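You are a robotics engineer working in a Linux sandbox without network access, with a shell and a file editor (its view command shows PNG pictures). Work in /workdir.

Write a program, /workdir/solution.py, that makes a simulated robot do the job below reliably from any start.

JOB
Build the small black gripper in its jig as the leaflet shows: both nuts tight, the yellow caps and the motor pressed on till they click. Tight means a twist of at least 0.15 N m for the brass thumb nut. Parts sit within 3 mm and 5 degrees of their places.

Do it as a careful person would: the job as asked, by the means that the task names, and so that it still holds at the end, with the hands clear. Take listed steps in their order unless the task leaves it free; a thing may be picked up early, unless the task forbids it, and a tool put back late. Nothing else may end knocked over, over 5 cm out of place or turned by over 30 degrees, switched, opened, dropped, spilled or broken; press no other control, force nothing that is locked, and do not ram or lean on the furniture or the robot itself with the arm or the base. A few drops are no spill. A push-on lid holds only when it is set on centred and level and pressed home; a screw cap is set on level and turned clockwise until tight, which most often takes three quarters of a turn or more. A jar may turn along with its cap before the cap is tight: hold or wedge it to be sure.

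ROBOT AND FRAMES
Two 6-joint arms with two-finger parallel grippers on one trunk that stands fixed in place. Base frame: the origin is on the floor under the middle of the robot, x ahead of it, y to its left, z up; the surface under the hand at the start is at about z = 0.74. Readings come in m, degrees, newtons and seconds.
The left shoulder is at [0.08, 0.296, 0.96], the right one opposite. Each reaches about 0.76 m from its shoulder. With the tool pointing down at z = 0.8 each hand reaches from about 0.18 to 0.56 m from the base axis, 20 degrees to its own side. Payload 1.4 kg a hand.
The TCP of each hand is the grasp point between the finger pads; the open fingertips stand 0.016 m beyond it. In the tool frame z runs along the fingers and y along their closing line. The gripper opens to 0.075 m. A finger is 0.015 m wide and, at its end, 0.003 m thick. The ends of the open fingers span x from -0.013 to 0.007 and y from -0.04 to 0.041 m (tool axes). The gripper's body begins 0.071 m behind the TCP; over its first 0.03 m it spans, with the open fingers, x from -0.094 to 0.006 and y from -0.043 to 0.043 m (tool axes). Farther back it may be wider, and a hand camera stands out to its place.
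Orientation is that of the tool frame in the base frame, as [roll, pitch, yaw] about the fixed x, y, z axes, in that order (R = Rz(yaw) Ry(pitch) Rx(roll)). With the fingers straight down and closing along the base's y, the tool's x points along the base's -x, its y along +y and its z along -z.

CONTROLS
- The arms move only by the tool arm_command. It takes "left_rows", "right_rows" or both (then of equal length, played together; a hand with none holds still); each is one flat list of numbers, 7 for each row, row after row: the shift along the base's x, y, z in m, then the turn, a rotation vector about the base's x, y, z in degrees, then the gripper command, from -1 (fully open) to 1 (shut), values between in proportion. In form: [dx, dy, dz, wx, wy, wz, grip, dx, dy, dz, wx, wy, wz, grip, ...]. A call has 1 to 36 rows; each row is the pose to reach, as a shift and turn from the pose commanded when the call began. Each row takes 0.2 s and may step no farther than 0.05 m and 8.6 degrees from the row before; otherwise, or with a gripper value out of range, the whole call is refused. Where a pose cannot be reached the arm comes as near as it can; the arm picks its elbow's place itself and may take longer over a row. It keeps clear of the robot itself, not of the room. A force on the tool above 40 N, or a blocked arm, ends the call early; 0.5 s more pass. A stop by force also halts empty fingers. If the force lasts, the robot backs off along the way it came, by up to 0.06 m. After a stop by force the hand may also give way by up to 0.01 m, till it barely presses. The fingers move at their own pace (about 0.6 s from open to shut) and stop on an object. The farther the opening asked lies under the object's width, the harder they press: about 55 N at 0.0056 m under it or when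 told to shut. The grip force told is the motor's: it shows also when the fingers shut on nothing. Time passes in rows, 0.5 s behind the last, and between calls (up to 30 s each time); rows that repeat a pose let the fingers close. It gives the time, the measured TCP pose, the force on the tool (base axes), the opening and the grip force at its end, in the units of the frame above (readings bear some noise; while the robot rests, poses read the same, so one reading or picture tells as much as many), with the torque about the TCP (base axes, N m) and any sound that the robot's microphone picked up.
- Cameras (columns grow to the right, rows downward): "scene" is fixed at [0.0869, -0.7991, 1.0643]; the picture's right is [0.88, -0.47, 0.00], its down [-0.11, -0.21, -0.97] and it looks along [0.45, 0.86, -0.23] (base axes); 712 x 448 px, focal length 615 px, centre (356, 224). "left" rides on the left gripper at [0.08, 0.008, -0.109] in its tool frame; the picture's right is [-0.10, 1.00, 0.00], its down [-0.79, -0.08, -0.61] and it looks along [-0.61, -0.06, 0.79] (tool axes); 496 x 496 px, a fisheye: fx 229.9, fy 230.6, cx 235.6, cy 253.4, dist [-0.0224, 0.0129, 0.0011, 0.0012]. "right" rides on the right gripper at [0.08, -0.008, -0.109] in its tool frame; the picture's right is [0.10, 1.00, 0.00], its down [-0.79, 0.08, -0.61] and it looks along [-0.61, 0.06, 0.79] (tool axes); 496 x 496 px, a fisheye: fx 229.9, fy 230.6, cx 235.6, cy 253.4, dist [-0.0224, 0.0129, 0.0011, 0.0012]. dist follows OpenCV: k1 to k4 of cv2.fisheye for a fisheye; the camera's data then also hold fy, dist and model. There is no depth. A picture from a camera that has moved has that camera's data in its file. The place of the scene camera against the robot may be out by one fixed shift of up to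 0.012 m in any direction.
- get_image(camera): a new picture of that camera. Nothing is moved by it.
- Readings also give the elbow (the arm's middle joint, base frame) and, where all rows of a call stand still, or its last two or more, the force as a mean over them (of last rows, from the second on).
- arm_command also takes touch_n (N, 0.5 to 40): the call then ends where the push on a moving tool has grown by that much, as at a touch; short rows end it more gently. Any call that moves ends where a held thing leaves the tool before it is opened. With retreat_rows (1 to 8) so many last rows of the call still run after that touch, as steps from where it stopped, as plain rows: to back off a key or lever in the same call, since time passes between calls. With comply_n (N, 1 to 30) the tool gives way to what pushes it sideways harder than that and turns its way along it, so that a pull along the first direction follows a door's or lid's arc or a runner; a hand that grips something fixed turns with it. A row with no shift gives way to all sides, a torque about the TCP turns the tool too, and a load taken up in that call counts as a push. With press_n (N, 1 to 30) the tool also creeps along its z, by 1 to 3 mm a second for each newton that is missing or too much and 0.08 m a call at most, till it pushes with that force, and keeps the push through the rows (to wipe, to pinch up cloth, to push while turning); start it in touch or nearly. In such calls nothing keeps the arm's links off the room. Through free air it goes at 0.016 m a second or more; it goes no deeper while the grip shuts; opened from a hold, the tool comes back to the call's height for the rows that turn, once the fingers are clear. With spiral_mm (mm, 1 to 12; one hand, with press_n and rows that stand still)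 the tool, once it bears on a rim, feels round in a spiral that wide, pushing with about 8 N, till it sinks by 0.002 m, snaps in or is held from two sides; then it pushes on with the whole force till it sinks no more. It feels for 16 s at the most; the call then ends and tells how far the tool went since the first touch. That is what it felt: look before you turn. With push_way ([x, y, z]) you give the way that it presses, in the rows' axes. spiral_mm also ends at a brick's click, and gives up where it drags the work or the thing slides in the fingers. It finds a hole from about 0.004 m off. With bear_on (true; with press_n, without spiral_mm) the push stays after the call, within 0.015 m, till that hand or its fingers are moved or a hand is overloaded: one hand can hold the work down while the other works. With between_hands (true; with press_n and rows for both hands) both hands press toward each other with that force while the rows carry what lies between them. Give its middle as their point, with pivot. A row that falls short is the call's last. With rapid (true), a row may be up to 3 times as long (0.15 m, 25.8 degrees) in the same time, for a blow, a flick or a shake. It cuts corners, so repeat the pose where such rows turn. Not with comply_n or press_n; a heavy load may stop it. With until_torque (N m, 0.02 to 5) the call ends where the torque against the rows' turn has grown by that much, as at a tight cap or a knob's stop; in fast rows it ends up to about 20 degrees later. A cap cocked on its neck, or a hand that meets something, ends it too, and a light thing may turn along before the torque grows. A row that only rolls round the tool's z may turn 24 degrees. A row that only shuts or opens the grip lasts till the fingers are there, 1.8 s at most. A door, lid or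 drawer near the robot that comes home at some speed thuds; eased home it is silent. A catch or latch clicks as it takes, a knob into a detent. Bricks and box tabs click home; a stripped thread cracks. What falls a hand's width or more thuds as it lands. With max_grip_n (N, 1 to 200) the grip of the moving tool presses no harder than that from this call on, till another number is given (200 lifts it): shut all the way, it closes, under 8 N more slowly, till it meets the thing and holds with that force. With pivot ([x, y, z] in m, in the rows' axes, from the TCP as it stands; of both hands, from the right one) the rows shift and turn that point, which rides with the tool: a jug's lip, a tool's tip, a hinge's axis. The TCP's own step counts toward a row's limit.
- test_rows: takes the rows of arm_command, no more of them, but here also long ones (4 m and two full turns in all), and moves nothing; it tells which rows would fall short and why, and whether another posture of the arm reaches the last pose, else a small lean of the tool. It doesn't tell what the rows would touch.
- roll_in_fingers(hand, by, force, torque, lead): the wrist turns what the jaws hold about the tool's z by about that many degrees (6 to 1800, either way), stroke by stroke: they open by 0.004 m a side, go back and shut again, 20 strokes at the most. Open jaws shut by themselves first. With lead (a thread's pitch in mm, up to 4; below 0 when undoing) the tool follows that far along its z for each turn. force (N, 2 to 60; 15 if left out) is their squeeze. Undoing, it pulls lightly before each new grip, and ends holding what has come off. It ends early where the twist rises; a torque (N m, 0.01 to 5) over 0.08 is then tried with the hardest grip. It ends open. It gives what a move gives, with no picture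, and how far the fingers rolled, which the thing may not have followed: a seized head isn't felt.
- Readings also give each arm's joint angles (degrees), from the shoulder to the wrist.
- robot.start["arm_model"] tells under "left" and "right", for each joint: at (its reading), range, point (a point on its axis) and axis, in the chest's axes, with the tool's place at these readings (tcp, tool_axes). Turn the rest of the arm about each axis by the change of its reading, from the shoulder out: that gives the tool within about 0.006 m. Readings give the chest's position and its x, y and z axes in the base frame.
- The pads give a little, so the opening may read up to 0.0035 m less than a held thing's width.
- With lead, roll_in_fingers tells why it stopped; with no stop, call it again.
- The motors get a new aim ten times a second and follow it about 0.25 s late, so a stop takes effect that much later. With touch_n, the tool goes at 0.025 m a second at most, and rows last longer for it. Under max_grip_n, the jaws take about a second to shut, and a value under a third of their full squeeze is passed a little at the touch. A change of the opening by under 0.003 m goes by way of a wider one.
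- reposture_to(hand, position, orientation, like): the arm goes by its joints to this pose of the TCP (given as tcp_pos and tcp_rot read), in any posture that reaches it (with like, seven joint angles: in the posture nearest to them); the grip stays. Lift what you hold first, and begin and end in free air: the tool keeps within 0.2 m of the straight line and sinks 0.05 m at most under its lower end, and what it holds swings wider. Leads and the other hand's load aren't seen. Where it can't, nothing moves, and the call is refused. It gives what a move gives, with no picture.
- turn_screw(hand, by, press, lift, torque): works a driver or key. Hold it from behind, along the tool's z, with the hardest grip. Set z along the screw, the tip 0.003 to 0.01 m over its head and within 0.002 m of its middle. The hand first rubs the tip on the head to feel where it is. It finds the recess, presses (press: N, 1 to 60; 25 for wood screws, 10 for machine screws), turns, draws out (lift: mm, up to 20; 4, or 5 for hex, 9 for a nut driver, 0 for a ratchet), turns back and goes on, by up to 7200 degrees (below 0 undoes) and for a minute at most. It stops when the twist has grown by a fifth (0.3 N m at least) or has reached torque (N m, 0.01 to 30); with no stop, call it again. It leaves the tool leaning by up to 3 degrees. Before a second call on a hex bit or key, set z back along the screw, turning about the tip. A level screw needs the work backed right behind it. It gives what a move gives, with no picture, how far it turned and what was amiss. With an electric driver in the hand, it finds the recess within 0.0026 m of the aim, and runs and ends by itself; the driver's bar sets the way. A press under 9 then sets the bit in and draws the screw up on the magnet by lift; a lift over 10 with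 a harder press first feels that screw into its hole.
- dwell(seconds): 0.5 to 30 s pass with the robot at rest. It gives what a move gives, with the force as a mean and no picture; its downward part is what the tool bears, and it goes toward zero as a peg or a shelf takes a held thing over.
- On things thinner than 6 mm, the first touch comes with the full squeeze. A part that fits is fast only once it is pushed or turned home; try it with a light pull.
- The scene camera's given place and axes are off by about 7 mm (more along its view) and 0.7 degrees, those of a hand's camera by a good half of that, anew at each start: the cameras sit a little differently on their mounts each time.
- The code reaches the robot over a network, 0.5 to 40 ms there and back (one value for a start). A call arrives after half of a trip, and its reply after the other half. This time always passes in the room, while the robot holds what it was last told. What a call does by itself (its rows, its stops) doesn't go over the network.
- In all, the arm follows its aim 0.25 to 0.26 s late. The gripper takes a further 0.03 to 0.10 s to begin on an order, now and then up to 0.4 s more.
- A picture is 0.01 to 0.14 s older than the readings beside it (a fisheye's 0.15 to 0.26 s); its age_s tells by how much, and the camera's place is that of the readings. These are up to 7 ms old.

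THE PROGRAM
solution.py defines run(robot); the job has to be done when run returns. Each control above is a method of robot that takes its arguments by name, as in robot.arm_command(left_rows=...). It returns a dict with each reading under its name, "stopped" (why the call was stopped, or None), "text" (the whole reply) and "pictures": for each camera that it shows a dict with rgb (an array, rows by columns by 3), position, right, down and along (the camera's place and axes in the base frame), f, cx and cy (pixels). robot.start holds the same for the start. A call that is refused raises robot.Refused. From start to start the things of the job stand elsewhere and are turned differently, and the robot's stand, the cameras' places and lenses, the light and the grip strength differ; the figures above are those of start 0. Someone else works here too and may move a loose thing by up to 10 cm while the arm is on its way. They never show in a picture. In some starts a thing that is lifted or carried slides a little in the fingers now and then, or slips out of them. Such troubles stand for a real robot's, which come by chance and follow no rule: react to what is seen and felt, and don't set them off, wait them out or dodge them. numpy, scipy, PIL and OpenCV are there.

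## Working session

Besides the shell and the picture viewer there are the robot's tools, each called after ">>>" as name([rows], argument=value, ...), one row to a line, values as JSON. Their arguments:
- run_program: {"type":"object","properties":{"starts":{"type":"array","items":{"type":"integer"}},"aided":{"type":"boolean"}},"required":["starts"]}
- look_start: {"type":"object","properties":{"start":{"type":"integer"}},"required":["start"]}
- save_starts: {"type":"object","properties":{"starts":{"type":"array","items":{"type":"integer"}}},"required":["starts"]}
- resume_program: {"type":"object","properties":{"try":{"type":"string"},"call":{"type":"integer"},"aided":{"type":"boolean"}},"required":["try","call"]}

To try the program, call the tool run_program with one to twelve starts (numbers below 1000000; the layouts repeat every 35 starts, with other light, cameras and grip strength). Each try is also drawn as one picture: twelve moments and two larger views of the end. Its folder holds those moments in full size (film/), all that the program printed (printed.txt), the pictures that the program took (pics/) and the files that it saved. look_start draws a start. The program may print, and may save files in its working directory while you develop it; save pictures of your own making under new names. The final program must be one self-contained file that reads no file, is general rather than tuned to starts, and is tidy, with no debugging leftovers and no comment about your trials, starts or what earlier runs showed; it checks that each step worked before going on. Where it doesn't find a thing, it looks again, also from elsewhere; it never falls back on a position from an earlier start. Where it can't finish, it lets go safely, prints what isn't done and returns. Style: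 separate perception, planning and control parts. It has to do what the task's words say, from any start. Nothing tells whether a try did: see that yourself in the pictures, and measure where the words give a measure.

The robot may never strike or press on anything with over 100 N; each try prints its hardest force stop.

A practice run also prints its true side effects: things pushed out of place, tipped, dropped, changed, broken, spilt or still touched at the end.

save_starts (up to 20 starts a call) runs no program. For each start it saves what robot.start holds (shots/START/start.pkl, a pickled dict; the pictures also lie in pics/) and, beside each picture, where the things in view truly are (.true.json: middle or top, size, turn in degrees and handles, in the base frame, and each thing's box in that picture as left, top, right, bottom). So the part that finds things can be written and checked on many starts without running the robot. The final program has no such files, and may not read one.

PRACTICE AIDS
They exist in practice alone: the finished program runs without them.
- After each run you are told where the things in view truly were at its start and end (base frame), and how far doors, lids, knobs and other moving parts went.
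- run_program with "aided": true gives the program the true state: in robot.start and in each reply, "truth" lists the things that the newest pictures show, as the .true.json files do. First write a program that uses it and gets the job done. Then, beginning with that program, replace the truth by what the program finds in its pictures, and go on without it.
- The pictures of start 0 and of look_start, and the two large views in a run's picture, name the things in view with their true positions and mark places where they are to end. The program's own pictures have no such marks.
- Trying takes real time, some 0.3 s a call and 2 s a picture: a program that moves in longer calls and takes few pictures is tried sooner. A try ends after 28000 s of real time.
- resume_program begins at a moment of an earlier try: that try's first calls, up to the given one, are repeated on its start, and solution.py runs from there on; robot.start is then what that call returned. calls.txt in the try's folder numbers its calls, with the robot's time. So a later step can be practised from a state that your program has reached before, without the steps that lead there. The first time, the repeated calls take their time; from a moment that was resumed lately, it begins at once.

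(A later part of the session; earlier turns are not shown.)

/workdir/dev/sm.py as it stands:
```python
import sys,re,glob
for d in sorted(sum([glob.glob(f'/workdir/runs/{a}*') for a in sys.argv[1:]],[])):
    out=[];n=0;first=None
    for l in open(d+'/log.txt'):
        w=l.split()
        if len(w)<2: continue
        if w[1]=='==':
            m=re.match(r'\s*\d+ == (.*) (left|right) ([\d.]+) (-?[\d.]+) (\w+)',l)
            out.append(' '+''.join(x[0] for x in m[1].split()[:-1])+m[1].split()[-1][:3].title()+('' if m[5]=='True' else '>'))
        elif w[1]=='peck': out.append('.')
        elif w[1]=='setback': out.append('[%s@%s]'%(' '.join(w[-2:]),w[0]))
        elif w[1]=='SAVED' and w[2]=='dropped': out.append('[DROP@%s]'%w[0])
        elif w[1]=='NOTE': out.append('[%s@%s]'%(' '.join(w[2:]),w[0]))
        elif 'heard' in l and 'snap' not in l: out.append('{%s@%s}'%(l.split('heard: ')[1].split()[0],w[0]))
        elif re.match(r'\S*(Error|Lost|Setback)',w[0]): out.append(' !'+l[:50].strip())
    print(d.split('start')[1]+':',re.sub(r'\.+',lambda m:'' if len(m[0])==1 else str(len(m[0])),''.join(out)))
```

>>> run_program(starts=[65,67,153,140,141,143,146,149,151,154,156,159])

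```text
start 65: the program ran to its end; ended at 1840 s after 1074 calls; force stops 0; side effects: none; picture: runs/034_start65/film.png
truly, at the start (base frame, m): gripper body middle [0.516, 0.199, 0.757], turned -14.0 degrees; brass gear link middle [0.285, 0.184, 0.752], turned 175.0 degrees; idler link middle [0.649, 0.38, 0.752], turned -34.0 degrees; left gripper finger middle [0.36, 0.289, 0.753], turned 24.0 degrees; finger pad middle [0.363, 0.003, 0.748], turned 149.0 degrees; steel gear link middle [0.273, -0.265, 0.752], turned 77.0 degrees; idler link middle [0.604, -0.283, 0.752], turned -160.0 degrees; right gripper finger middle [0.578, -0.386, 0.753], turned -151.0 degrees; finger pad middle [0.342, -0.27, 0.748], turned -100.0 degrees; drive pinion middle [0.608, 0.298, 0.751], turned 152.0 degrees; gear sensor middle [0.47, -0.202, 0.744], turned -167.0 degrees; gripper cover middle [0.588, -0.168, 0.743], turned 93.0 degrees; pin cap middle [0.418, 0.11, 0.746], turned 34.0 degrees; pin cap middle [0.436, 0.28, 0.746], turned -95.0 degrees; brass thumb nut middle [0.466, -0.366, 0.748], turned -41.0 degrees; pin cap middle [0.425, -0.164, 0.746], turned 163.0 degrees
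truly, at the end (base frame, m): gripper body middle [0.466, -0.016, 0.767], turned -90.0 degrees; brass gear link middle [0.49, 0.012, 0.77], turned 49.0 degrees; idler link middle [0.518, -0.04, 0.77], turned -48.0 degrees; left gripper finger middle [0.545, 0.018, 0.779], turned -90.0 degrees; finger pad middle [0.575, 0.004, 0.782], turned 90.0 degrees; steel gear link middle [0.49, -0.044, 0.77], turned -48.0 degrees; idler link middle [0.517, 0.008, 0.77], turned 49.0 degrees; right gripper finger middle [0.545, -0.05, 0.779], turned -90.0 degrees; finger pad middle [0.574, -0.036, 0.782], turned -89.0 degrees; drive pinion middle [0.453, 0.0, 0.769], turned 53.0 degrees; gear sensor middle [0.451, -0.034, 0.762], turned 89.0 degrees; gripper cover middle [0.395, -0.006, 0.758], turned -90.0 degrees; pin cap middle [0.507, 0.032, 0.781], turned 2.0 degrees; pin cap middle [0.531, 0.024, 0.781], turned -130.0 degrees; brass thumb nut middle [0.466, -0.366, 0.748], turned -41.0 degrees; pin cap middle [0.508, -0.064, 0.781], turned -154.0 degrees
right gear link: dropped
right gear cap: the part lies otherwise than it did
right pad: the part does not go on
right pad: the part does not go on
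cover: dropped
in reach" if parts else "to be seen"))
<run_path>.GivenUp: there is no cover within reach

real 3455 cpu 466

start 67: the program ran to its end; ended at 584 s after 317 calls; force stops 0; side effects: none; picture: runs/034_start67/film.png
truly, at the start (base frame, m): gripper body middle [0.533, 0.119, 0.758], turned -94.0 degrees; brass gear link middle [0.393, 0.32, 0.752], turned -16.0 degrees; idler link middle [0.717, -0.019, 0.752], turned -102.0 degrees; left gripper finger middle [0.704, 0.184, 0.753], turned 135.0 degrees; finger pad middle [0.511, 0.36, 0.748], turned 39.0 degrees; steel gear link middle [0.317, -0.409, 0.752], turned -65.0 degrees; idler link middle [0.416, -0.322, 0.752], turned 165.0 degrees; right gripper finger middle [0.638, -0.354, 0.753], turned 110.0 degrees; finger pad middle [0.501, -0.306, 0.748], turned 133.0 degrees; drive pinion middle [0.387, -0.073, 0.751], turned -56.0 degrees; gear sensor middle [0.318, -0.03, 0.744], turned 81.0 degrees; gripper cover middle [0.584, -0.234, 0.743], turned -103.0 degrees; pin cap middle [0.523, 0.403, 0.746], turned 179.0 degrees; pin cap middle [0.363, 0.061, 0.746], turned -112.0 degrees; brass thumb nut middle [0.669, -0.424, 0.748], turned 95.0 degrees; pin cap middle [0.413, -0.179, 0.746], turned 111.0 degrees
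truly, at the end (base frame, m): gripper body middle [0.516, -0.065, 0.767], turned -90.0 degrees; brass gear link middle [0.53, 0.002, 0.753], turned 67.0 degrees; idler link middle [0.717, -0.019, 0.752], turned -102.0 degrees; left gripper finger middle [0.704, 0.184, 0.753], turned 135.0 degrees; finger pad middle [0.511, 0.36, 0.748], turned 39.0 degrees; steel gear link middle [0.317, -0.409, 0.752], turned -65.0 degrees; idler link middle [0.416, -0.322, 0.752], turned 165.0 degrees; right gripper finger middle [0.638, -0.354, 0.753], turned 110.0 degrees; finger pad middle [0.501, -0.306, 0.748], turned 133.0 degrees; drive pinion middle [0.387, -0.073, 0.751], turned -56.0 degrees; gear sensor middle [0.318, -0.03, 0.744], turned 81.0 degrees; gripper cover middle [0.584, -0.234, 0.743], turned -103.0 degrees; pin cap middle [0.363, 0.061, 0.746], turned -112.0 degrees; brass thumb nut middle [0.669, -0.424, 0.748], turned 95.0 degrees; pin cap middle [0.413, -0.179, 0.746], turned 111.0 degrees; pin cap middle [0.458, -0.245, 0.746], turned 167.0 degrees
left gear link: dropped
" if parts else "to be seen"))
<run_path>.GivenUp: there is no brass gear link to be seen

real 1382 cpu 433

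start 153: the program ran to its end; ended at 3458 s after 1955 calls; force stops 0; side effects: none; picture: runs/034_start153/film.png
truly, at the start (base frame, m): gripper body middle [0.645, 0.162, 0.757], turned -72.0 degrees; brass gear link middle [0.509, 0.299, 0.752], turned 71.0 degrees; idler link middle [0.397, 0.444, 0.752], turned -43.0 degrees; left gripper finger middle [0.543, 0.437, 0.753], turned 23.0 degrees; finger pad middle [0.332, 0.364, 0.748], turned 38.0 degrees; steel gear link middle [0.562, -0.3, 0.752], turned 33.0 degrees; idler link middle [0.486, -0.432, 0.752], turned -17.0 degrees; right gripper finger middle [0.67, -0.165, 0.753], turned -11.0 degrees; finger pad middle [0.738, -0.336, 0.748], turned -22.0 degrees; drive pinion middle [0.437, 0.116, 0.751], turned -69.0 degrees; gear sensor middle [0.373, 0.042, 0.744], turned -109.0 degrees; gripper cover middle [0.542, -0.19, 0.743], turned -90.0 degrees; pin cap middle [0.493, 0.129, 0.746], turned 170.0 degrees; pin cap middle [0.462, 0.448, 0.746], turned 47.0 degrees; brass thumb nut middle [0.347, -0.124, 0.748], turned -176.0 degrees; pin cap middle [0.321, -0.273, 0.746], turned -156.0 degrees
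truly, at the end (base frame, m): gripper body middle [0.516, -0.016, 0.767], turned -90.0 degrees; brass gear link middle [0.54, 0.012, 0.77], turned 49.0 degrees; idler link middle [0.568, -0.04, 0.77], turned -48.0 degrees; left gripper finger middle [0.594, 0.018, 0.779], turned -92.0 degrees; finger pad middle [0.624, 0.003, 0.782], turned 90.0 degrees; steel gear link middle [0.54, -0.043, 0.77], turned -47.0 degrees; idler link middle [0.567, 0.008, 0.77], turned 49.0 degrees; right gripper finger middle [0.595, -0.051, 0.779], turned -92.0 degrees; finger pad middle [0.363, -0.566, 0.747], turned 162.0 degrees; drive pinion middle [0.503, 0.0, 0.769], turned -126.0 degrees; gear sensor middle [0.501, -0.033, 0.762], turned -90.0 degrees; gripper cover middle [0.542, -0.19, 0.743], turned -90.0 degrees; pin cap middle [0.581, 0.024, 0.781], turned 139.0 degrees; pin cap middle [0.557, 0.032, 0.781], turned 17.0 degrees; brass thumb nut middle [0.347, -0.124, 0.748], turned -176.0 degrees; pin cap middle [0.558, -0.063, 0.781], turned -180.0 degrees
right gear link: dropped
right pad: the fingers missed the part
right pad: there is no free way
left pad: the part has come out of its seat
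right pad: a pose is out of reach
left pad: the part has come out of its seat
right pad: the part does not go on
left pad: the part has come out of its seat
right pad: the part does not go on
left pad: the part has come out of its seat
right pad: the part does not go on
left pad: the part has come out of its seat
right pad: a pose is out of reach
left pad: the part has come out of its seat
right pad: the part does not go on
left pad: the part has come out of its seat
keep coming out of their seats")
<run_path>.GivenUp: parts keep coming out of their seats

real 5857 cpu 410

start 140: the program ran to its end; ended at 2454 s after 1470 calls; force stops 0; side effects: none; picture: runs/034_start140/film.png
truly, at the start (base frame, m): gripper body middle [0.536, 0.123, 0.758], turned 13.0 degrees; brass gear link middle [0.484, 0.366, 0.752], turned -152.0 degrees; idler link middle [0.516, 0.219, 0.752], turned 177.0 degrees; left gripper finger middle [0.291, 0.037, 0.753], turned 92.0 degrees; finger pad middle [0.569, 0.315, 0.748], turned 148.0 degrees; steel gear link middle [0.56, -0.334, 0.752], turned 36.0 degrees; idler link middle [0.427, -0.251, 0.752], turned 6.0 degrees; right gripper finger middle [0.429, -0.172, 0.753], turned -69.0 degrees; finger pad middle [0.529, -0.176, 0.748], turned 38.0 degrees; drive pinion middle [0.348, 0.14, 0.751], turned 93.0 degrees; gear sensor middle [0.355, 0.1, 0.744], turned 176.0 degrees; gripper cover middle [0.298, -0.115, 0.743], turned 46.0 degrees; pin cap middle [0.365, 0.329, 0.746], turned 79.0 degrees; pin cap middle [0.53, 0.29, 0.746], turned -152.0 degrees; brass thumb nut middle [0.439, -0.344, 0.748], turned 112.0 degrees; pin cap middle [0.584, -0.16, 0.746], turned -115.0 degrees
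truly, at the end (base frame, m): gripper body middle [0.467, -0.015, 0.767], turned -91.0 degrees; idler link middle [0.517, -0.039, 0.77], turned -49.0 degrees; left gripper finger middle [0.545, 0.019, 0.779], turned -91.0 degrees; finger pad middle [0.574, 0.005, 0.782], turned 89.0 degrees; steel gear link middle [0.49, -0.043, 0.77], turned -51.0 degrees; idler link middle [0.518, 0.009, 0.77], turned 49.0 degrees; right gripper finger middle [0.544, -0.05, 0.779], turned -90.0 degrees; finger pad middle [0.574, -0.035, 0.782], turned 90.0 degrees; gripper cover middle [0.476, -0.015, 0.77], turned -91.0 degrees; pin cap middle [0.532, 0.025, 0.781], turned 7.0 degrees; pin cap middle [0.508, 0.033, 0.781], turned 156.0 degrees; brass thumb nut middle [0.451, -0.06, 0.781], turned 44.0 degrees; pin cap middle [0.506, -0.063, 0.781], turned -125.0 degrees; pin cap middle [0.531, -0.055, 0.781], turned 171.0 degrees; brass thumb nut middle [0.453, 0.032, 0.781], turned 58.0 degrees; gripper motor middle [0.454, 0.002, 0.792], turned 42.0 degrees
body: the part slipped out of the fingers
right gear link: dropped
cover: dropped
motor: dropped
motor: the part slipped out of the fingers
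real 4332 cpu 307

start 141: the program ran to its end; ended at 1732 s after 1030 calls; force stops 0; side effects: none; picture: runs/034_start141/film.png
truly, at the start (base frame, m): gripper body middle [0.429, 0.178, 0.757], turned -89.0 degrees; brass gear link middle [0.353, 0.04, 0.752], turned -56.0 degrees; idler link middle [0.543, 0.133, 0.752], turned 121.0 degrees; left gripper finger middle [0.625, 0.186, 0.753], turned 169.0 degrees; finger pad middle [0.491, 0.291, 0.748], turned 34.0 degrees; steel gear link middle [0.342, -0.191, 0.752], turned 155.0 degrees; idler link middle [0.334, -0.435, 0.752], turned 91.0 degrees; right gripper finger middle [0.541, -0.442, 0.753], turned 151.0 degrees; finger pad middle [0.525, -0.246, 0.748], turned 47.0 degrees; drive pinion middle [0.235, 0.437, 0.751], turned 161.0 degrees; gear sensor middle [0.591, 0.34, 0.744], turned 37.0 degrees; gripper cover middle [0.257, -0.298, 0.743], turned -172.0 degrees; pin cap middle [0.349, 0.331, 0.746], turned 60.0 degrees; pin cap middle [0.543, 0.292, 0.746], turned 39.0 degrees; brass thumb nut middle [0.432, -0.182, 0.748], turned 58.0 degrees; pin cap middle [0.457, -0.375, 0.746], turned 79.0 degrees
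truly, at the end (base frame, m): gripper body middle [0.466, -0.014, 0.767], turned -90.0 degrees; brass gear link middle [0.489, 0.014, 0.77], turned 50.0 degrees; idler link middle [0.516, -0.039, 0.77], turned -50.0 degrees; left gripper finger middle [0.544, 0.02, 0.779], turned -90.0 degrees; finger pad middle [0.574, 0.005, 0.782], turned 90.0 degrees; steel gear link middle [0.489, -0.042, 0.77], turned -50.0 degrees; idler link middle [0.517, 0.009, 0.77], turned 50.0 degrees; right gripper finger middle [0.543, -0.05, 0.779], turned -90.0 degrees; finger pad middle [0.574, -0.035, 0.782], turned 90.0 degrees; drive pinion middle [0.453, 0.002, 0.769], turned 19.0 degrees; gear sensor middle [0.45, -0.032, 0.762], turned 89.0 degrees; gripper cover middle [0.389, -0.013, 0.757], turned -92.0 degrees; pin cap middle [0.53, 0.026, 0.781], turned -49.0 degrees; pin cap middle [0.506, 0.034, 0.781], turned -11.0 degrees; brass thumb nut middle [0.432, -0.182, 0.748], turned 58.0 degrees; pin cap middle [0.53, -0.055, 0.781], turned 89.0 degrees
body: dropped
left gear link: dropped
cover: dropped
thin reach" if parts else "to be seen"))
<run_path>.GivenUp: there is no cover to be seen

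real 3239 cpu 655

start 143: the program ran to its end; ended at 381 s after 240 calls; force stops 0; side effects: none; picture: runs/034_start143/film.png
truly, at the start (base frame, m): gripper body middle [0.614, 0.124, 0.757], turned -163.0 degrees; brass gear link middle [0.508, 0.383, 0.752], turned 45.0 degrees; idler link middle [0.594, 0.356, 0.752], turned -50.0 degrees; left gripper finger middle [0.366, 0.259, 0.753], turned 171.0 degrees; finger pad middle [0.349, 0.36, 0.748], turned 33.0 degrees; steel gear link middle [0.477, -0.353, 0.752], turned -150.0 degrees; idler link middle [0.262, -0.323, 0.752], turned -36.0 degrees; right gripper finger middle [0.528, -0.255, 0.753], turned 38.0 degrees; finger pad middle [0.616, -0.182, 0.748], turned 154.0 degrees; drive pinion middle [0.475, 0.134, 0.751], turned -9.0 degrees; gear sensor middle [0.36, -0.062, 0.744], turned -123.0 degrees; gripper cover middle [0.336, -0.164, 0.743], turned 133.0 degrees; pin cap middle [0.222, 0.182, 0.746], turned -176.0 degrees; pin cap middle [0.397, 0.329, 0.746], turned 179.0 degrees; brass thumb nut middle [0.605, -0.37, 0.748], turned 98.0 degrees; pin cap middle [0.368, 0.023, 0.746], turned 5.0 degrees
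truly, at the end (base frame, m): gripper body middle [0.466, -0.016, 0.767], turned -90.0 degrees; brass gear link middle [0.49, 0.012, 0.77], turned 50.0 degrees; idler link middle [0.594, 0.356, 0.752], turned -50.0 degrees; left gripper finger middle [0.366, 0.259, 0.753], turned 171.0 degrees; finger pad middle [0.349, 0.36, 0.748], turned 33.0 degrees; steel gear link middle [0.482, -0.051, 0.777], turned -51.0 degrees; idler link middle [0.262, -0.323, 0.752], turned -36.0 degrees; right gripper finger middle [0.528, -0.255, 0.753], turned 38.0 degrees; finger pad middle [0.616, -0.182, 0.748], turned 154.0 degrees; drive pinion middle [0.475, 0.134, 0.751], turned -9.0 degrees; gear sensor middle [0.36, -0.062, 0.744], turned -123.0 degrees; gripper cover middle [0.336, -0.164, 0.743], turned 133.0 degrees; pin cap middle [0.222, 0.182, 0.746], turned -176.0 degrees; pin cap middle [0.397, 0.329, 0.746], turned 179.0 degrees; brass thumb nut middle [0.605, -0.37, 0.748], turned 98.0 degrees; pin cap middle [0.368, 0.023, 0.746], turned 5.0 degrees
left gear link: the part lies otherwise than it did
right gear link: dropped
right gear link: a pose is out of reach
right gear link: there is no free way
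right gear link: there is no free way
right gear link: there is no free way
right gear link: there is no free way
right gear link: there is no free way
right gear link: there is no free way
right gear link: there is no free way
right gear link: there is no free way
right gear link: there is no free way
right gear link: there is no free way
right gear link: there is no free way
right gear link: there is no free way
right gear link: there is no free way
right gear link: there is no free way
right gear link: there is no free way
right gear link: there is no free way
right gear link: there is no free way
right gear link: there is no free way
ivenUp("too many attempts have failed")
<run_path>.GivenUp: too many attempts have failed

real 550 cpu 54

start 146: the program ran to its end; ended at 2107 s after 1291 calls; force stops 0; side effects: none; picture: runs/034_start146/film.png
truly, at the start (base frame, m): gripper body middle [0.642, 0.105, 0.757], turned -91.0 degrees; brass gear link middle [0.683, 0.255, 0.752], turned 63.0 degrees; idler link middle [0.42, 0.173, 0.752], turned 1.0 degrees; left gripper finger middle [0.645, 0.384, 0.753], turned 58.0 degrees; finger pad middle [0.387, 0.281, 0.748], turned 121.0 degrees; steel gear link middle [0.44, -0.239, 0.752], turned 3.0 degrees; idler link middle [0.393, -0.054, 0.752], turned 134.0 degrees; right gripper finger middle [0.325, -0.266, 0.753], turned 86.0 degrees; finger pad middle [0.401, -0.172, 0.748], turned -94.0 degrees; drive pinion middle [0.561, 0.306, 0.751], turned 39.0 degrees; gear sensor middle [0.56, 0.229, 0.744], turned 96.0 degrees; gripper cover middle [0.602, -0.239, 0.743], turned -144.0 degrees; pin cap middle [0.335, 0.33, 0.746], turned 151.0 degrees; pin cap middle [0.635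, 0.191, 0.746], turned 45.0 degrees; brass thumb nut middle [0.352, -0.325, 0.748], turned -45.0 degrees; pin cap middle [0.578, -0.396, 0.746], turned 49.0 degrees
truly, at the end (base frame, m): gripper body middle [0.567, -0.065, 0.767], turned -91.0 degrees; brass gear link middle [0.59, -0.038, 0.77], turned 50.0 degrees; idler link middle [0.618, -0.042, 0.77], turned 50.0 degrees; left gripper finger middle [0.644, -0.031, 0.779], turned -90.0 degrees; finger pad middle [0.674, -0.087, 0.782], turned -89.0 degrees; steel gear link middle [0.589, -0.094, 0.77], turned -50.0 degrees; idler link middle [0.617, -0.09, 0.77], turned -50.0 degrees; right gripper finger middle [0.644, -0.101, 0.779], turned -91.0 degrees; finger pad middle [0.674, -0.045, 0.782], turned -90.0 degrees; drive pinion middle [0.554, -0.048, 0.769], turned -20.0 degrees; gripper cover middle [0.576, -0.065, 0.77], turned -90.0 degrees; pin cap middle [0.631, -0.106, 0.781], turned 160.0 degrees; pin cap middle [0.607, -0.114, 0.781], turned 75.0 degrees; brass thumb nut middle [0.553, -0.019, 0.781], turned -74.0 degrees; pin cap middle [0.607, -0.017, 0.781], turned 59.0 degrees; pin cap middle [0.631, -0.026, 0.781], turned -100.0 degrees
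left gear link: dropped
cover: dropped
motor: the part slipped out of the fingers
real 3809 cpu 153

start 149: the program ran to its end; ended at 1823 s after 1122 calls; force stops 0; side effects: none; picture: runs/034_start149/film.png
truly, at the start (base frame, m): gripper body middle [0.481, 0.32, 0.757], turned 179.0 degrees; brass gear link middle [0.367, 0.104, 0.752], turned -39.0 degrees; idler link middle [0.592, 0.03, 0.752], turned 71.0 degrees; left gripper finger middle [0.614, 0.155, 0.753], turned -178.0 degrees; finger pad middle [0.479, 0.043, 0.748], turned 152.0 degrees; steel gear link middle [0.531, -0.399, 0.752], turned 105.0 degrees; idler link middle [0.564, -0.567, 0.752], turned 7.0 degrees; right gripper finger middle [0.405, -0.291, 0.753], turned 28.0 degrees; finger pad middle [0.473, -0.509, 0.748], turned 23.0 degrees; drive pinion middle [0.34, -0.02, 0.751], turned -23.0 degrees; gear sensor middle [0.434, -0.026, 0.744], turned -151.0 degrees; gripper cover middle [0.608, -0.291, 0.743], turned -21.0 degrees; pin cap middle [0.363, -0.063, 0.746], turned 179.0 degrees; pin cap middle [0.363, 0.184, 0.746], turned -148.0 degrees; brass thumb nut middle [0.391, -0.138, 0.748], turned -131.0 degrees; pin cap middle [0.356, -0.451, 0.746], turned 51.0 degrees
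truly, at the end (base frame, m): gripper body middle [0.516, -0.116, 0.767], turned -90.0 degrees; brass gear link middle [0.539, -0.088, 0.77], turned 51.0 degrees; idler link middle [0.567, -0.14, 0.77], turned -50.0 degrees; left gripper finger middle [0.592, -0.081, 0.779], turned -91.0 degrees; finger pad middle [0.624, -0.138, 0.782], turned 91.0 degrees; idler link middle [0.566, -0.092, 0.77], turned 51.0 degrees; right gripper finger middle [0.594, -0.151, 0.779], turned -91.0 degrees; finger pad middle [0.622, -0.095, 0.782], turned 90.0 degrees; drive pinion middle [0.503, -0.1, 0.769], turned -18.0 degrees; gear sensor middle [0.5, -0.134, 0.762], turned 90.0 degrees; gripper cover middle [0.516, -0.134, 0.783], turned -91.0 degrees; pin cap middle [0.556, -0.164, 0.781], turned 168.0 degrees; pin cap middle [0.579, -0.075, 0.781], turned -157.0 degrees; brass thumb nut middle [0.391, -0.138, 0.748], turned -131.0 degrees; pin cap middle [0.555, -0.067, 0.781], turned 62.0 degrees; pin cap middle [0.581, -0.156, 0.781], turned 150.0 degrees
left gear link: dropped
left gear link: the fingers missed the part
left idler link: there is no free way
left idler link: there is no free way
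left idler link: there is no free way
left idler link: there is no free way
left idler link: there is no free way
left idler link: there is no free way
left idler link: there is no free way
left idler link: there is no free way
left idler link: there is no free way
left idler link: there is no free way
left idler link: there is no free way
left idler link: there is no free way
left idler link: there is no free way
left idler link: there is no free way
left idler link: there is no free way
left idler link: there is no free way
left idler link: there is no free way
cover: dropped
in reach" if parts else "to be seen"))
<run_path>.GivenUp: there is no cover within reach

real 3218 cpu 705

start 151: the program ran to its end; ended at 1430 s after 855 calls; force stops 0; side effects: none; picture: runs/034_start151/film.png
truly, at the start (base frame, m): gripper body middle [0.501, 0.137, 0.757], turned 166.0 degrees; brass gear link middle [0.292, 0.234, 0.752], turned 173.0 degrees; idler link middle [0.636, 0.201, 0.752], turned -42.0 degrees; left gripper finger middle [0.54, 0.398, 0.753], turned -65.0 degrees; finger pad middle [0.399, 0.257, 0.748], turned 45.0 degrees; steel gear link middle [0.475, -0.18, 0.752], turned 1.0 degrees; idler link middle [0.522, -0.315, 0.752], turned 105.0 degrees; right gripper finger middle [0.335, -0.377, 0.753], turned -97.0 degrees; finger pad middle [0.483, -0.299, 0.748], turned 177.0 degrees; drive pinion middle [0.265, 0.31, 0.751], turned 46.0 degrees; gear sensor middle [0.313, -0.062, 0.744], turned -78.0 degrees; gripper cover middle [0.367, -0.226, 0.743], turned -103.0 degrees; pin cap middle [0.357, 0.315, 0.746], turned -117.0 degrees; pin cap middle [0.359, -0.081, 0.746], turned 30.0 degrees; brass thumb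 nut middle [0.625, 0.052, 0.748], turned 173.0 degrees; pin cap middle [0.65, -0.336, 0.746], turned 143.0 degrees
truly, at the end (base frame, m): gripper body middle [0.466, -0.016, 0.767], turned -90.0 degrees; brass gear link middle [0.489, 0.013, 0.77], turned 51.0 degrees; left gripper finger middle [0.543, 0.02, 0.779], turned -90.0 degrees; finger pad middle [0.573, 0.005, 0.782], turned 89.0 degrees; steel gear link middle [0.489, -0.044, 0.77], turned -49.0 degrees; idler link middle [0.516, 0.008, 0.77], turned 51.0 degrees; right gripper finger middle [0.544, -0.05, 0.779], turned -89.0 degrees; finger pad middle [0.573, -0.035, 0.782], turned 91.0 degrees; drive pinion middle [0.453, 0.0, 0.769], turned -54.0 degrees; gear sensor middle [0.45, -0.034, 0.762], turned -91.0 degrees; gripper cover middle [0.484, -0.024, 0.78], turned -92.0 degrees; pin cap middle [0.506, 0.033, 0.781], turned -167.0 degrees; pin cap middle [0.529, 0.025, 0.781], turned -40.0 degrees; brass thumb nut middle [0.625, 0.052, 0.748], turned 173.0 degrees; pin cap middle [0.506, -0.064, 0.781], turned 113.0 degrees; pin cap middle [0.53, -0.056, 0.781], turned 106.0 degrees
body: dropped
cover: dropped
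in reach" if parts else "to be seen"))
<run_path>.GivenUp: there is no cover within reach

real 2534 cpu 544

start 154: the program ran to its end; ended at 2230 s after 1359 calls; force stops 0; side effects: none; picture: runs/034_start154/film.png
truly, at the start (base frame, m): gripper body middle [0.491, 0.152, 0.758], turned -98.0 degrees; brass gear link middle [0.35, 0.283, 0.752], turned -57.0 degrees; idler link middle [0.375, 0.179, 0.752], turned -165.0 degrees; left gripper finger middle [0.446, 0.314, 0.753], turned -23.0 degrees; finger pad middle [0.641, 0.284, 0.748], turned 161.0 degrees; steel gear link middle [0.59, -0.397, 0.752], turned 132.0 degrees; idler link middle [0.405, -0.367, 0.752], turned 70.0 degrees; right gripper finger middle [0.278, -0.266, 0.753], turned -8.0 degrees; finger pad middle [0.49, -0.256, 0.748], turned 103.0 degrees; drive pinion middle [0.321, 0.127, 0.751], turned 180.0 degrees; gear sensor middle [0.367, -0.042, 0.744], turned -134.0 degrees; gripper cover middle [0.552, -0.163, 0.743], turned -89.0 degrees; pin cap middle [0.427, 0.428, 0.746], turned 48.0 degrees; pin cap middle [0.583, 0.225, 0.746], turned -33.0 degrees; brass thumb nut middle [0.58, 0.104, 0.748], turned -148.0 degrees; pin cap middle [0.648, -0.337, 0.746], turned -90.0 degrees
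truly, at the end (base frame, m): gripper body middle [0.466, -0.015, 0.767], turned -91.0 degrees; brass gear link middle [0.49, 0.013, 0.77], turned 49.0 degrees; idler link middle [0.517, -0.04, 0.77], turned -50.0 degrees; left gripper finger middle [0.545, 0.02, 0.779], turned -89.0 degrees; finger pad middle [0.574, -0.038, 0.782], turned 90.0 degrees; steel gear link middle [0.489, -0.043, 0.77], turned -50.0 degrees; idler link middle [0.518, 0.008, 0.77], turned 49.0 degrees; right gripper finger middle [0.544, -0.051, 0.779], turned -92.0 degrees; finger pad middle [0.575, 0.006, 0.782], turned 90.0 degrees; drive pinion middle [0.454, 0.002, 0.769], turned 86.0 degrees; gripper cover middle [0.476, -0.015, 0.77], turned -91.0 degrees; pin cap middle [0.531, 0.024, 0.781], turned 18.0 degrees; pin cap middle [0.508, 0.033, 0.781], turned -83.0 degrees; brass thumb nut middle [0.451, -0.06, 0.781], turned 128.0 degrees; pin cap middle [0.506, -0.064, 0.781], turned -79.0 degrees; pin cap middle [0.53, -0.056, 0.781], turned 84.0 degrees
body: dropped
left gear link: dropped
left gear link: the fingers missed the part
right finger: the part lies otherwise than it did
cover: dropped
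cover: the part slipped out of the fingers
real 4191 cpu 286

start 156: the program ran to its end; ended at 2119 s after 1284 calls; force stops 0; side effects: none; picture: runs/034_start156/film.png
truly, at the start (base frame, m): gripper body middle [0.638, 0.175, 0.757], turned 163.0 degrees; brass gear link middle [0.385, 0.178, 0.752], turned -72.0 degrees; idler link middle [0.465, 0.176, 0.752], turned 70.0 degrees; left gripper finger middle [0.578, 0.418, 0.753], turned -63.0 degrees; finger pad middle [0.276, 0.186, 0.748], turned 45.0 degrees; steel gear link middle [0.537, -0.248, 0.752], turned -117.0 degrees; idler link middle [0.383, -0.38, 0.752], turned 64.0 degrees; right gripper finger middle [0.544, -0.397, 0.753], turned 93.0 degrees; finger pad middle [0.515, -0.155, 0.748], turned -85.0 degrees; drive pinion middle [0.337, 0.021, 0.751], turned 152.0 degrees; gear sensor middle [0.491, -0.1, 0.744], turned 25.0 degrees; gripper cover middle [0.752, -0.177, 0.743], turned 100.0 degrees; pin cap middle [0.484, 0.246, 0.746], turned 72.0 degrees; pin cap middle [0.555, 0.352, 0.746], turned 4.0 degrees; brass thumb nut middle [0.419, 0.015, 0.748], turned -10.0 degrees; pin cap middle [0.573, -0.154, 0.746], turned 62.0 degrees
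truly, at the end (base frame, m): gripper body middle [0.516, 0.035, 0.767], turned -90.0 degrees; brass gear link middle [0.54, 0.063, 0.77], turned 50.0 degrees; idler link middle [0.568, 0.011, 0.77], turned -50.0 degrees; left gripper finger middle [0.594, 0.069, 0.779], turned -91.0 degrees; finger pad middle [0.624, 0.056, 0.782], turned 90.0 degrees; steel gear link middle [0.54, 0.007, 0.77], turned -50.0 degrees; idler link middle [0.568, 0.059, 0.77], turned 50.0 degrees; right gripper finger middle [0.594, 0.0, 0.779], turned -90.0 degrees; finger pad middle [0.624, 0.014, 0.782], turned -90.0 degrees; gripper cover middle [0.526, 0.035, 0.77], turned -90.0 degrees; pin cap middle [0.557, 0.083, 0.781], turned 20.0 degrees; pin cap middle [0.581, 0.075, 0.781], turned -85.0 degrees; brass thumb nut middle [0.502, 0.081, 0.781], turned -97.0 degrees; pin cap middle [0.557, -0.013, 0.781], turned 91.0 degrees; pin cap middle [0.581, -0.006, 0.781], turned -25.0 degrees; brass thumb nut middle [0.502, -0.011, 0.781], turned -173.0 degrees
body: dropped
left gear link: dropped
left idler cap: the part lies otherwise than it did
motor: dropped
real 3855 cpu 237

start 159: the program ran to its end; ended at 1698 s after 1040 calls; force stops 1, the hardest at 40 N; side effects: none; picture: runs/034_start159/film.png
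truly, at the start (base frame, m): gripper body middle [0.578, 0.137, 0.758], turned -85.0 degrees; brass gear link middle [0.638, 0.299, 0.752], turned -97.0 degrees; idler link middle [0.683, 0.168, 0.752], turned -90.0 degrees; left gripper finger middle [0.412, 0.261, 0.753], turned -67.0 degrees; finger pad middle [0.47, 0.365, 0.748], turned 174.0 degrees; steel gear link middle [0.532, -0.234, 0.752], turned -136.0 degrees; idler link middle [0.388, -0.35, 0.752], turned 98.0 degrees; right gripper finger middle [0.651, -0.47, 0.753], turned -71.0 degrees; finger pad middle [0.411, -0.498, 0.748], turned 58.0 degrees; drive pinion middle [0.371, 0.007, 0.751], turned -126.0 degrees; gear sensor middle [0.562, 0.231, 0.744], turned 170.0 degrees; gripper cover middle [0.495, -0.392, 0.743], turned 162.0 degrees; pin cap middle [0.401, 0.322, 0.746], turned -24.0 degrees; pin cap middle [0.521, 0.304, 0.746], turned 93.0 degrees; brass thumb nut middle [0.334, -0.224, 0.748], turned 103.0 degrees; pin cap middle [0.391, -0.067, 0.746], turned 178.0 degrees
truly, at the end (base frame, m): gripper body middle [0.516, -0.066, 0.767], turned -90.0 degrees; brass gear link middle [0.539, -0.038, 0.77], turned 50.0 degrees; idler link middle [0.567, -0.09, 0.77], turned -49.0 degrees; left gripper finger middle [0.594, -0.03, 0.779], turned -89.0 degrees; finger pad middle [0.625, -0.086, 0.782], turned -90.0 degrees; steel gear link middle [0.54, -0.094, 0.77], turned -48.0 degrees; idler link middle [0.567, -0.042, 0.77], turned 50.0 degrees; right gripper finger middle [0.595, -0.1, 0.779], turned -90.0 degrees; finger pad middle [0.623, -0.044, 0.782], turned 91.0 degrees; drive pinion middle [0.503, -0.049, 0.769], turned -126.0 degrees; gear sensor middle [0.5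, -0.084, 0.762], turned 90.0 degrees; gripper cover middle [0.534, -0.074, 0.78], turned -91.0 degrees; pin cap middle [0.581, -0.105, 0.781], turned -35.0 degrees; pin cap middle [0.557, -0.114, 0.781], turned 82.0 degrees; brass thumb nut middle [0.334, -0.224, 0.748], turned 103.0 degrees; pin cap middle [0.581, -0.026, 0.781], turned -174.0 degrees
left gear link: dropped
right idler link: the part slipped out of the fingers
cover: dropped
in reach" if parts else "to be seen"))
<run_path>.GivenUp: there is no cover within reach

real 3276 cpu 581
```

```bash
cd /workdir; cat dev/lg dev/tl dev/st; python dev/sm.py 034 | cut -c1-260 | head -80
```

```text
#!/bin/bash
sed -e 's/  */ /g; s/\[ /[/g; s/-0\.0\b/0/g; s/\b0\.0\b/0/g; s/\b0\././g' /workdir/runs/$1/log.txt | awk -v a=${2:-0} -v b=${3:-99999} '($1+0>0) && ($1>=a && $1<=b)' | cut -c1-${W:-220}
#!/bin/bash
dev/lg $1 $2 $3 | grep -v "touch\|floor\|SAVED\| set " | sed -e 's/array//g; s/np.float64//g; s/[(),]//g; s/shut \([0-9.]*\) .*\] \([.0-9]*\) \(TRUE.*\)\?$/shut \1 \2/' | cut -c1-120
#!/bin/bash
# st RUN label
dev/lg $1 | awk -v L="== $2" '/ == /{p=index($0,L)>0} p' | grep -v "^[0-9]* \(touch\|SAVED\)"
140:  Bod>[the fingers@85] Bod> Bod3 lgLin> lgLin rgLin[DROP [ 38 -184 -00]@216][setback dropped@216][resurvey 0@282] rgLin> rgLin2 liLin riLin> riLin Sen Pin lFin> lFin rFin liCap lgCap riCap rgCap lPad[reseat@693] lPad> lPad rPad Cov[DROP [-374 -198 -00]@804
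141:  Bod[DROP [-95 490 -00]@83][setback dropped@83][resurvey 0@144] Bod> Bod lgLin[DROP [-303 110 -00]@212][setback dropped@212][resurvey 0@273] lgLin> lgLin rgLin3 liLin> liLin riLin> riLin Sen Pin lFin> lFin rFin liCap lgCap riCap rgCap lPad rPad2 Cov> Cov[
143:  Bod lgLin[it did@105] lgLin rgLin[DROP [ 32 -799 -00]@154][setback dropped@154][resurvey 0@213] rgLin[slid@230][of reach@230][free way@233][free way@233][free way@233][free way@233][free way@233][free way@233][free way@233][free way@233][free way@233][fr
146:  Bod lgLin> lgLin[DROP [-763 -326 -00]@135][setback dropped@135] lgLin rgLin liLin riLin> riLin2 Sen> Sen Pin lFin> lFin rFin> rFin liCap lgCap riCap> riCap rgCap> rgCap lPad12 rPad> rPad Cov[DROP [ 93 -649 -00]@772][setback dropped@772][resurvey 0@829] C
149:  Bod> Bod lgLin[DROP [-170 208 -00]@137][setback dropped@137][resurvey 0@197] lgLin>[the part@211][resurvey 0@268] lgLin> lgLin> lgLin> lgLin rgLin liLin[free way@406] liLin[free way@413] liLin[free way@417] liLin[free way@421] liLin[free way@425] liLin[f
151:  Bod[DROP [102 704 -00]@85][setback dropped@85][resurvey 0@146] Bod> Bod lgLin rgLin liLin riLin Sen2 Pin2 lFin rFin liCap lgCap riCap rgCap2 lPad rPad Cov[DROP [-33 -63 -00]@637][setback dropped@637][resurvey 0@695][resurvey 0@747][resurvey 0@799][resurv
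153:  Bod lgLin2 rgLin> rgLin[DROP [-134 04 -00]@170][setback dropped@170][resurvey 0@232] rgLin> rgLin liLin riLin2 Sen Pin lFin rFin> rFin liCap lgCap riCap rgCap lPad rPad>[the part@640]{thud@644}[resurvey 0@679] rPad[free way@700][its seat@712][resurvey 0@
154:  Bod[DROP [ 69 514 -00]@85][setback dropped@85][resurvey 0@146] Bod> Bod lgLin[DROP [-255 522 -00]@209][setback dropped@209][resurvey 0@261] lgLin[the part@277][resurvey 0@323] lgLin rgLin liLin riLin> riLin Sen Pin lFin rFin[it did@558] rFin> rFin liCap2
156:  Bod> Bod[DROP [-81 193 -00]@104][setback dropped@104][resurvey 0@165] Bod> Bod lgLin[DROP [-88 89 -00]@227][setback dropped@227][resurvey 0@288] lgLin> lgLin rgLin> rgLin liLin riLin Sen Pin2 lFin rFin> rFin liCap[it did@591] liCap lgCap riCap rgCap lPad
159:  Bod lgLin> lgLin[DROP [-287 76 -00]@133][setback dropped@133][resurvey 0@193] lgLin> lgLin rgLin liLin> liLin riLin>[the fingers@334] riLin> riLin Sen> Sen Pin lFin rFin> rFin liCap lgCap riCap> riCap2 rgCap> rgCap lPad rPad> rPad Cov[DROP [-07 -54 -00]@
65:  Bod lgLin rgLin[DROP [-306 -344 -00]@141][setback dropped@141] rgLin liLin> liLin riLin Sen Pin2 lFin rFin liCap lgCap riCap rgCap[it did@473] rgCap lPad rPad15[go on@622] rPad15[go on@725] rPad10 Cov> Cov[DROP [-763 114 -00]@860][setback dropped@860][res
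67:  Bod lgLin[DROP [-126 285 -00]@114][setback dropped@114][resurvey 1@175][resurvey 2@220][resurvey 1@271][resurvey 1@316]
```

```bash
cd /workdir; W=170 dev/lg 034_start153 585 800 | grep -v "stir\|touch"
```

```text
585 held [-.4 -.1 -.6 0 1.8 0] .58 [-.3 -.1 -.8 0 2.9 0] .60
585 watch [-.4 -.1 -.6 0 1.8 0] seat [.3 -.7 0] cam [-.3 .6 -.1]
587 [t=952] heard: snap
587 peck [0 0 0] [0 -.6 -.7]
591 SAVED right gear cap t=958
591 == left pad left 15.00 45.00 True 4.55
595 hover [.1 -1.4 -.6 -1.0] .63
599 floor 2.49 [-6.0 6.4 2.1 .7 .4 -2.0]
604 shut 14.00 [-1.9 0 -1.3 0 .4 0] [2.3 .1 -1.0 0 1.1 .2] .53 
609 held [3.7 -.3 -1.4 0 .4 0] .53 [4.9 -.3 -1.7 0 .1 .1] .56
609 watch [3.7 -.3 -1.4 0 .4 0] seat [-.6 -.2 0] cam [.3 -.5 .7]
612 held [3.8 -.2 -1.2 .1 .9 0] .57 [1.5 .1 .8 .1 8.0 .2] .60
612 watch [3.8 -.2 -1.2 .1 .9 0] seat [-.5 -.1 0] cam [-.3 -1.0 1.0]
614 peck [0 0 0] [-1.7 -.3 4.9]
622 seated [.7 0 .3 -.3 -.4 -1.2] .75 right left pad 
623 SAVED left pad t=1012
623 == right pad right 30.00 52.00 False 13.34
629 hover [5.4 -2.2 -.5 1.1] .56
633 floor 42.92 [-16.9 .1 2.8 .2 5.2 .2]
638 shut .00
640 setback the fingers missed the part
640 SAVED lost t=1039
644 [t=1046] heard: thud
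679 NOTE resurvey 0
681 seated [1.5 -.4 .8 0 .1 3.5] .61 right left pad 
683 seated [.6 -.2 -.8 -.2 .4 .9] .51 right right finger 
685 seated [-.2 .5 -.1 .1 0 3.4] .51 right pinion 
687 seated [-.4 .3 .2 .1 -.3 -.6] .52 right sensor 
687 == right pad right 15.00 40.00 True 3.38
691 hover [.8 -2.5 .1 -.3] .32
695 floor .22 [-1.7 0 2.0 .3 .3 -.1]
699 shut 15.20 [-.8 0 -.1 0 .2 0] [-2.5 .2 -.1 -.2 -.2 -.5] .36 
700 setback there is no free way
706 set [.2 -.5 -1.1 -.1 0 0] 15.20
712 seated [0 0 0 0 0 0] .00 unseen left pad 
712 setback the part has come out of its seat
714 seated [0 0 0 0 0 0] .00 unseen right finger 
717 seated [1.3 .3 -1.7 .2 0 -.7] .51 right right finger 
719 seated [.3 -.4 -.1 -.2 .1 1.5] .48 right left finger 
721 seated [.3 -.1 .5 0 -.5 .1] .59 right pinion 
723 seated [.5 .7 -.6 .6 -.6 .2] .73 right sensor 
724 SAVED right pad t=1137
731 search .32 [674.0 16.6 755.1] .41 [0 -1.0 0] 
763 search .19 [660.5 -15.4 747.7] .31 [-1.0 0 0] 
784 onwork .68 [637.5 16.9 781.3] .61 [0 0 1.0] 1.25 
784 NOTE resurvey 0
784 == left pad left 15.00 45.00 False 6.58
787 perched [.1 -.1 0 -.4 -.8 -.4] .74 
793 shut 14.20 [-.6 0 .2 0 .2 0] [-1.4 .1 1.8 0 .2 0] .41 
799 set [1.4 -1.1 1.8 -.5 0 0] 14.00
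```

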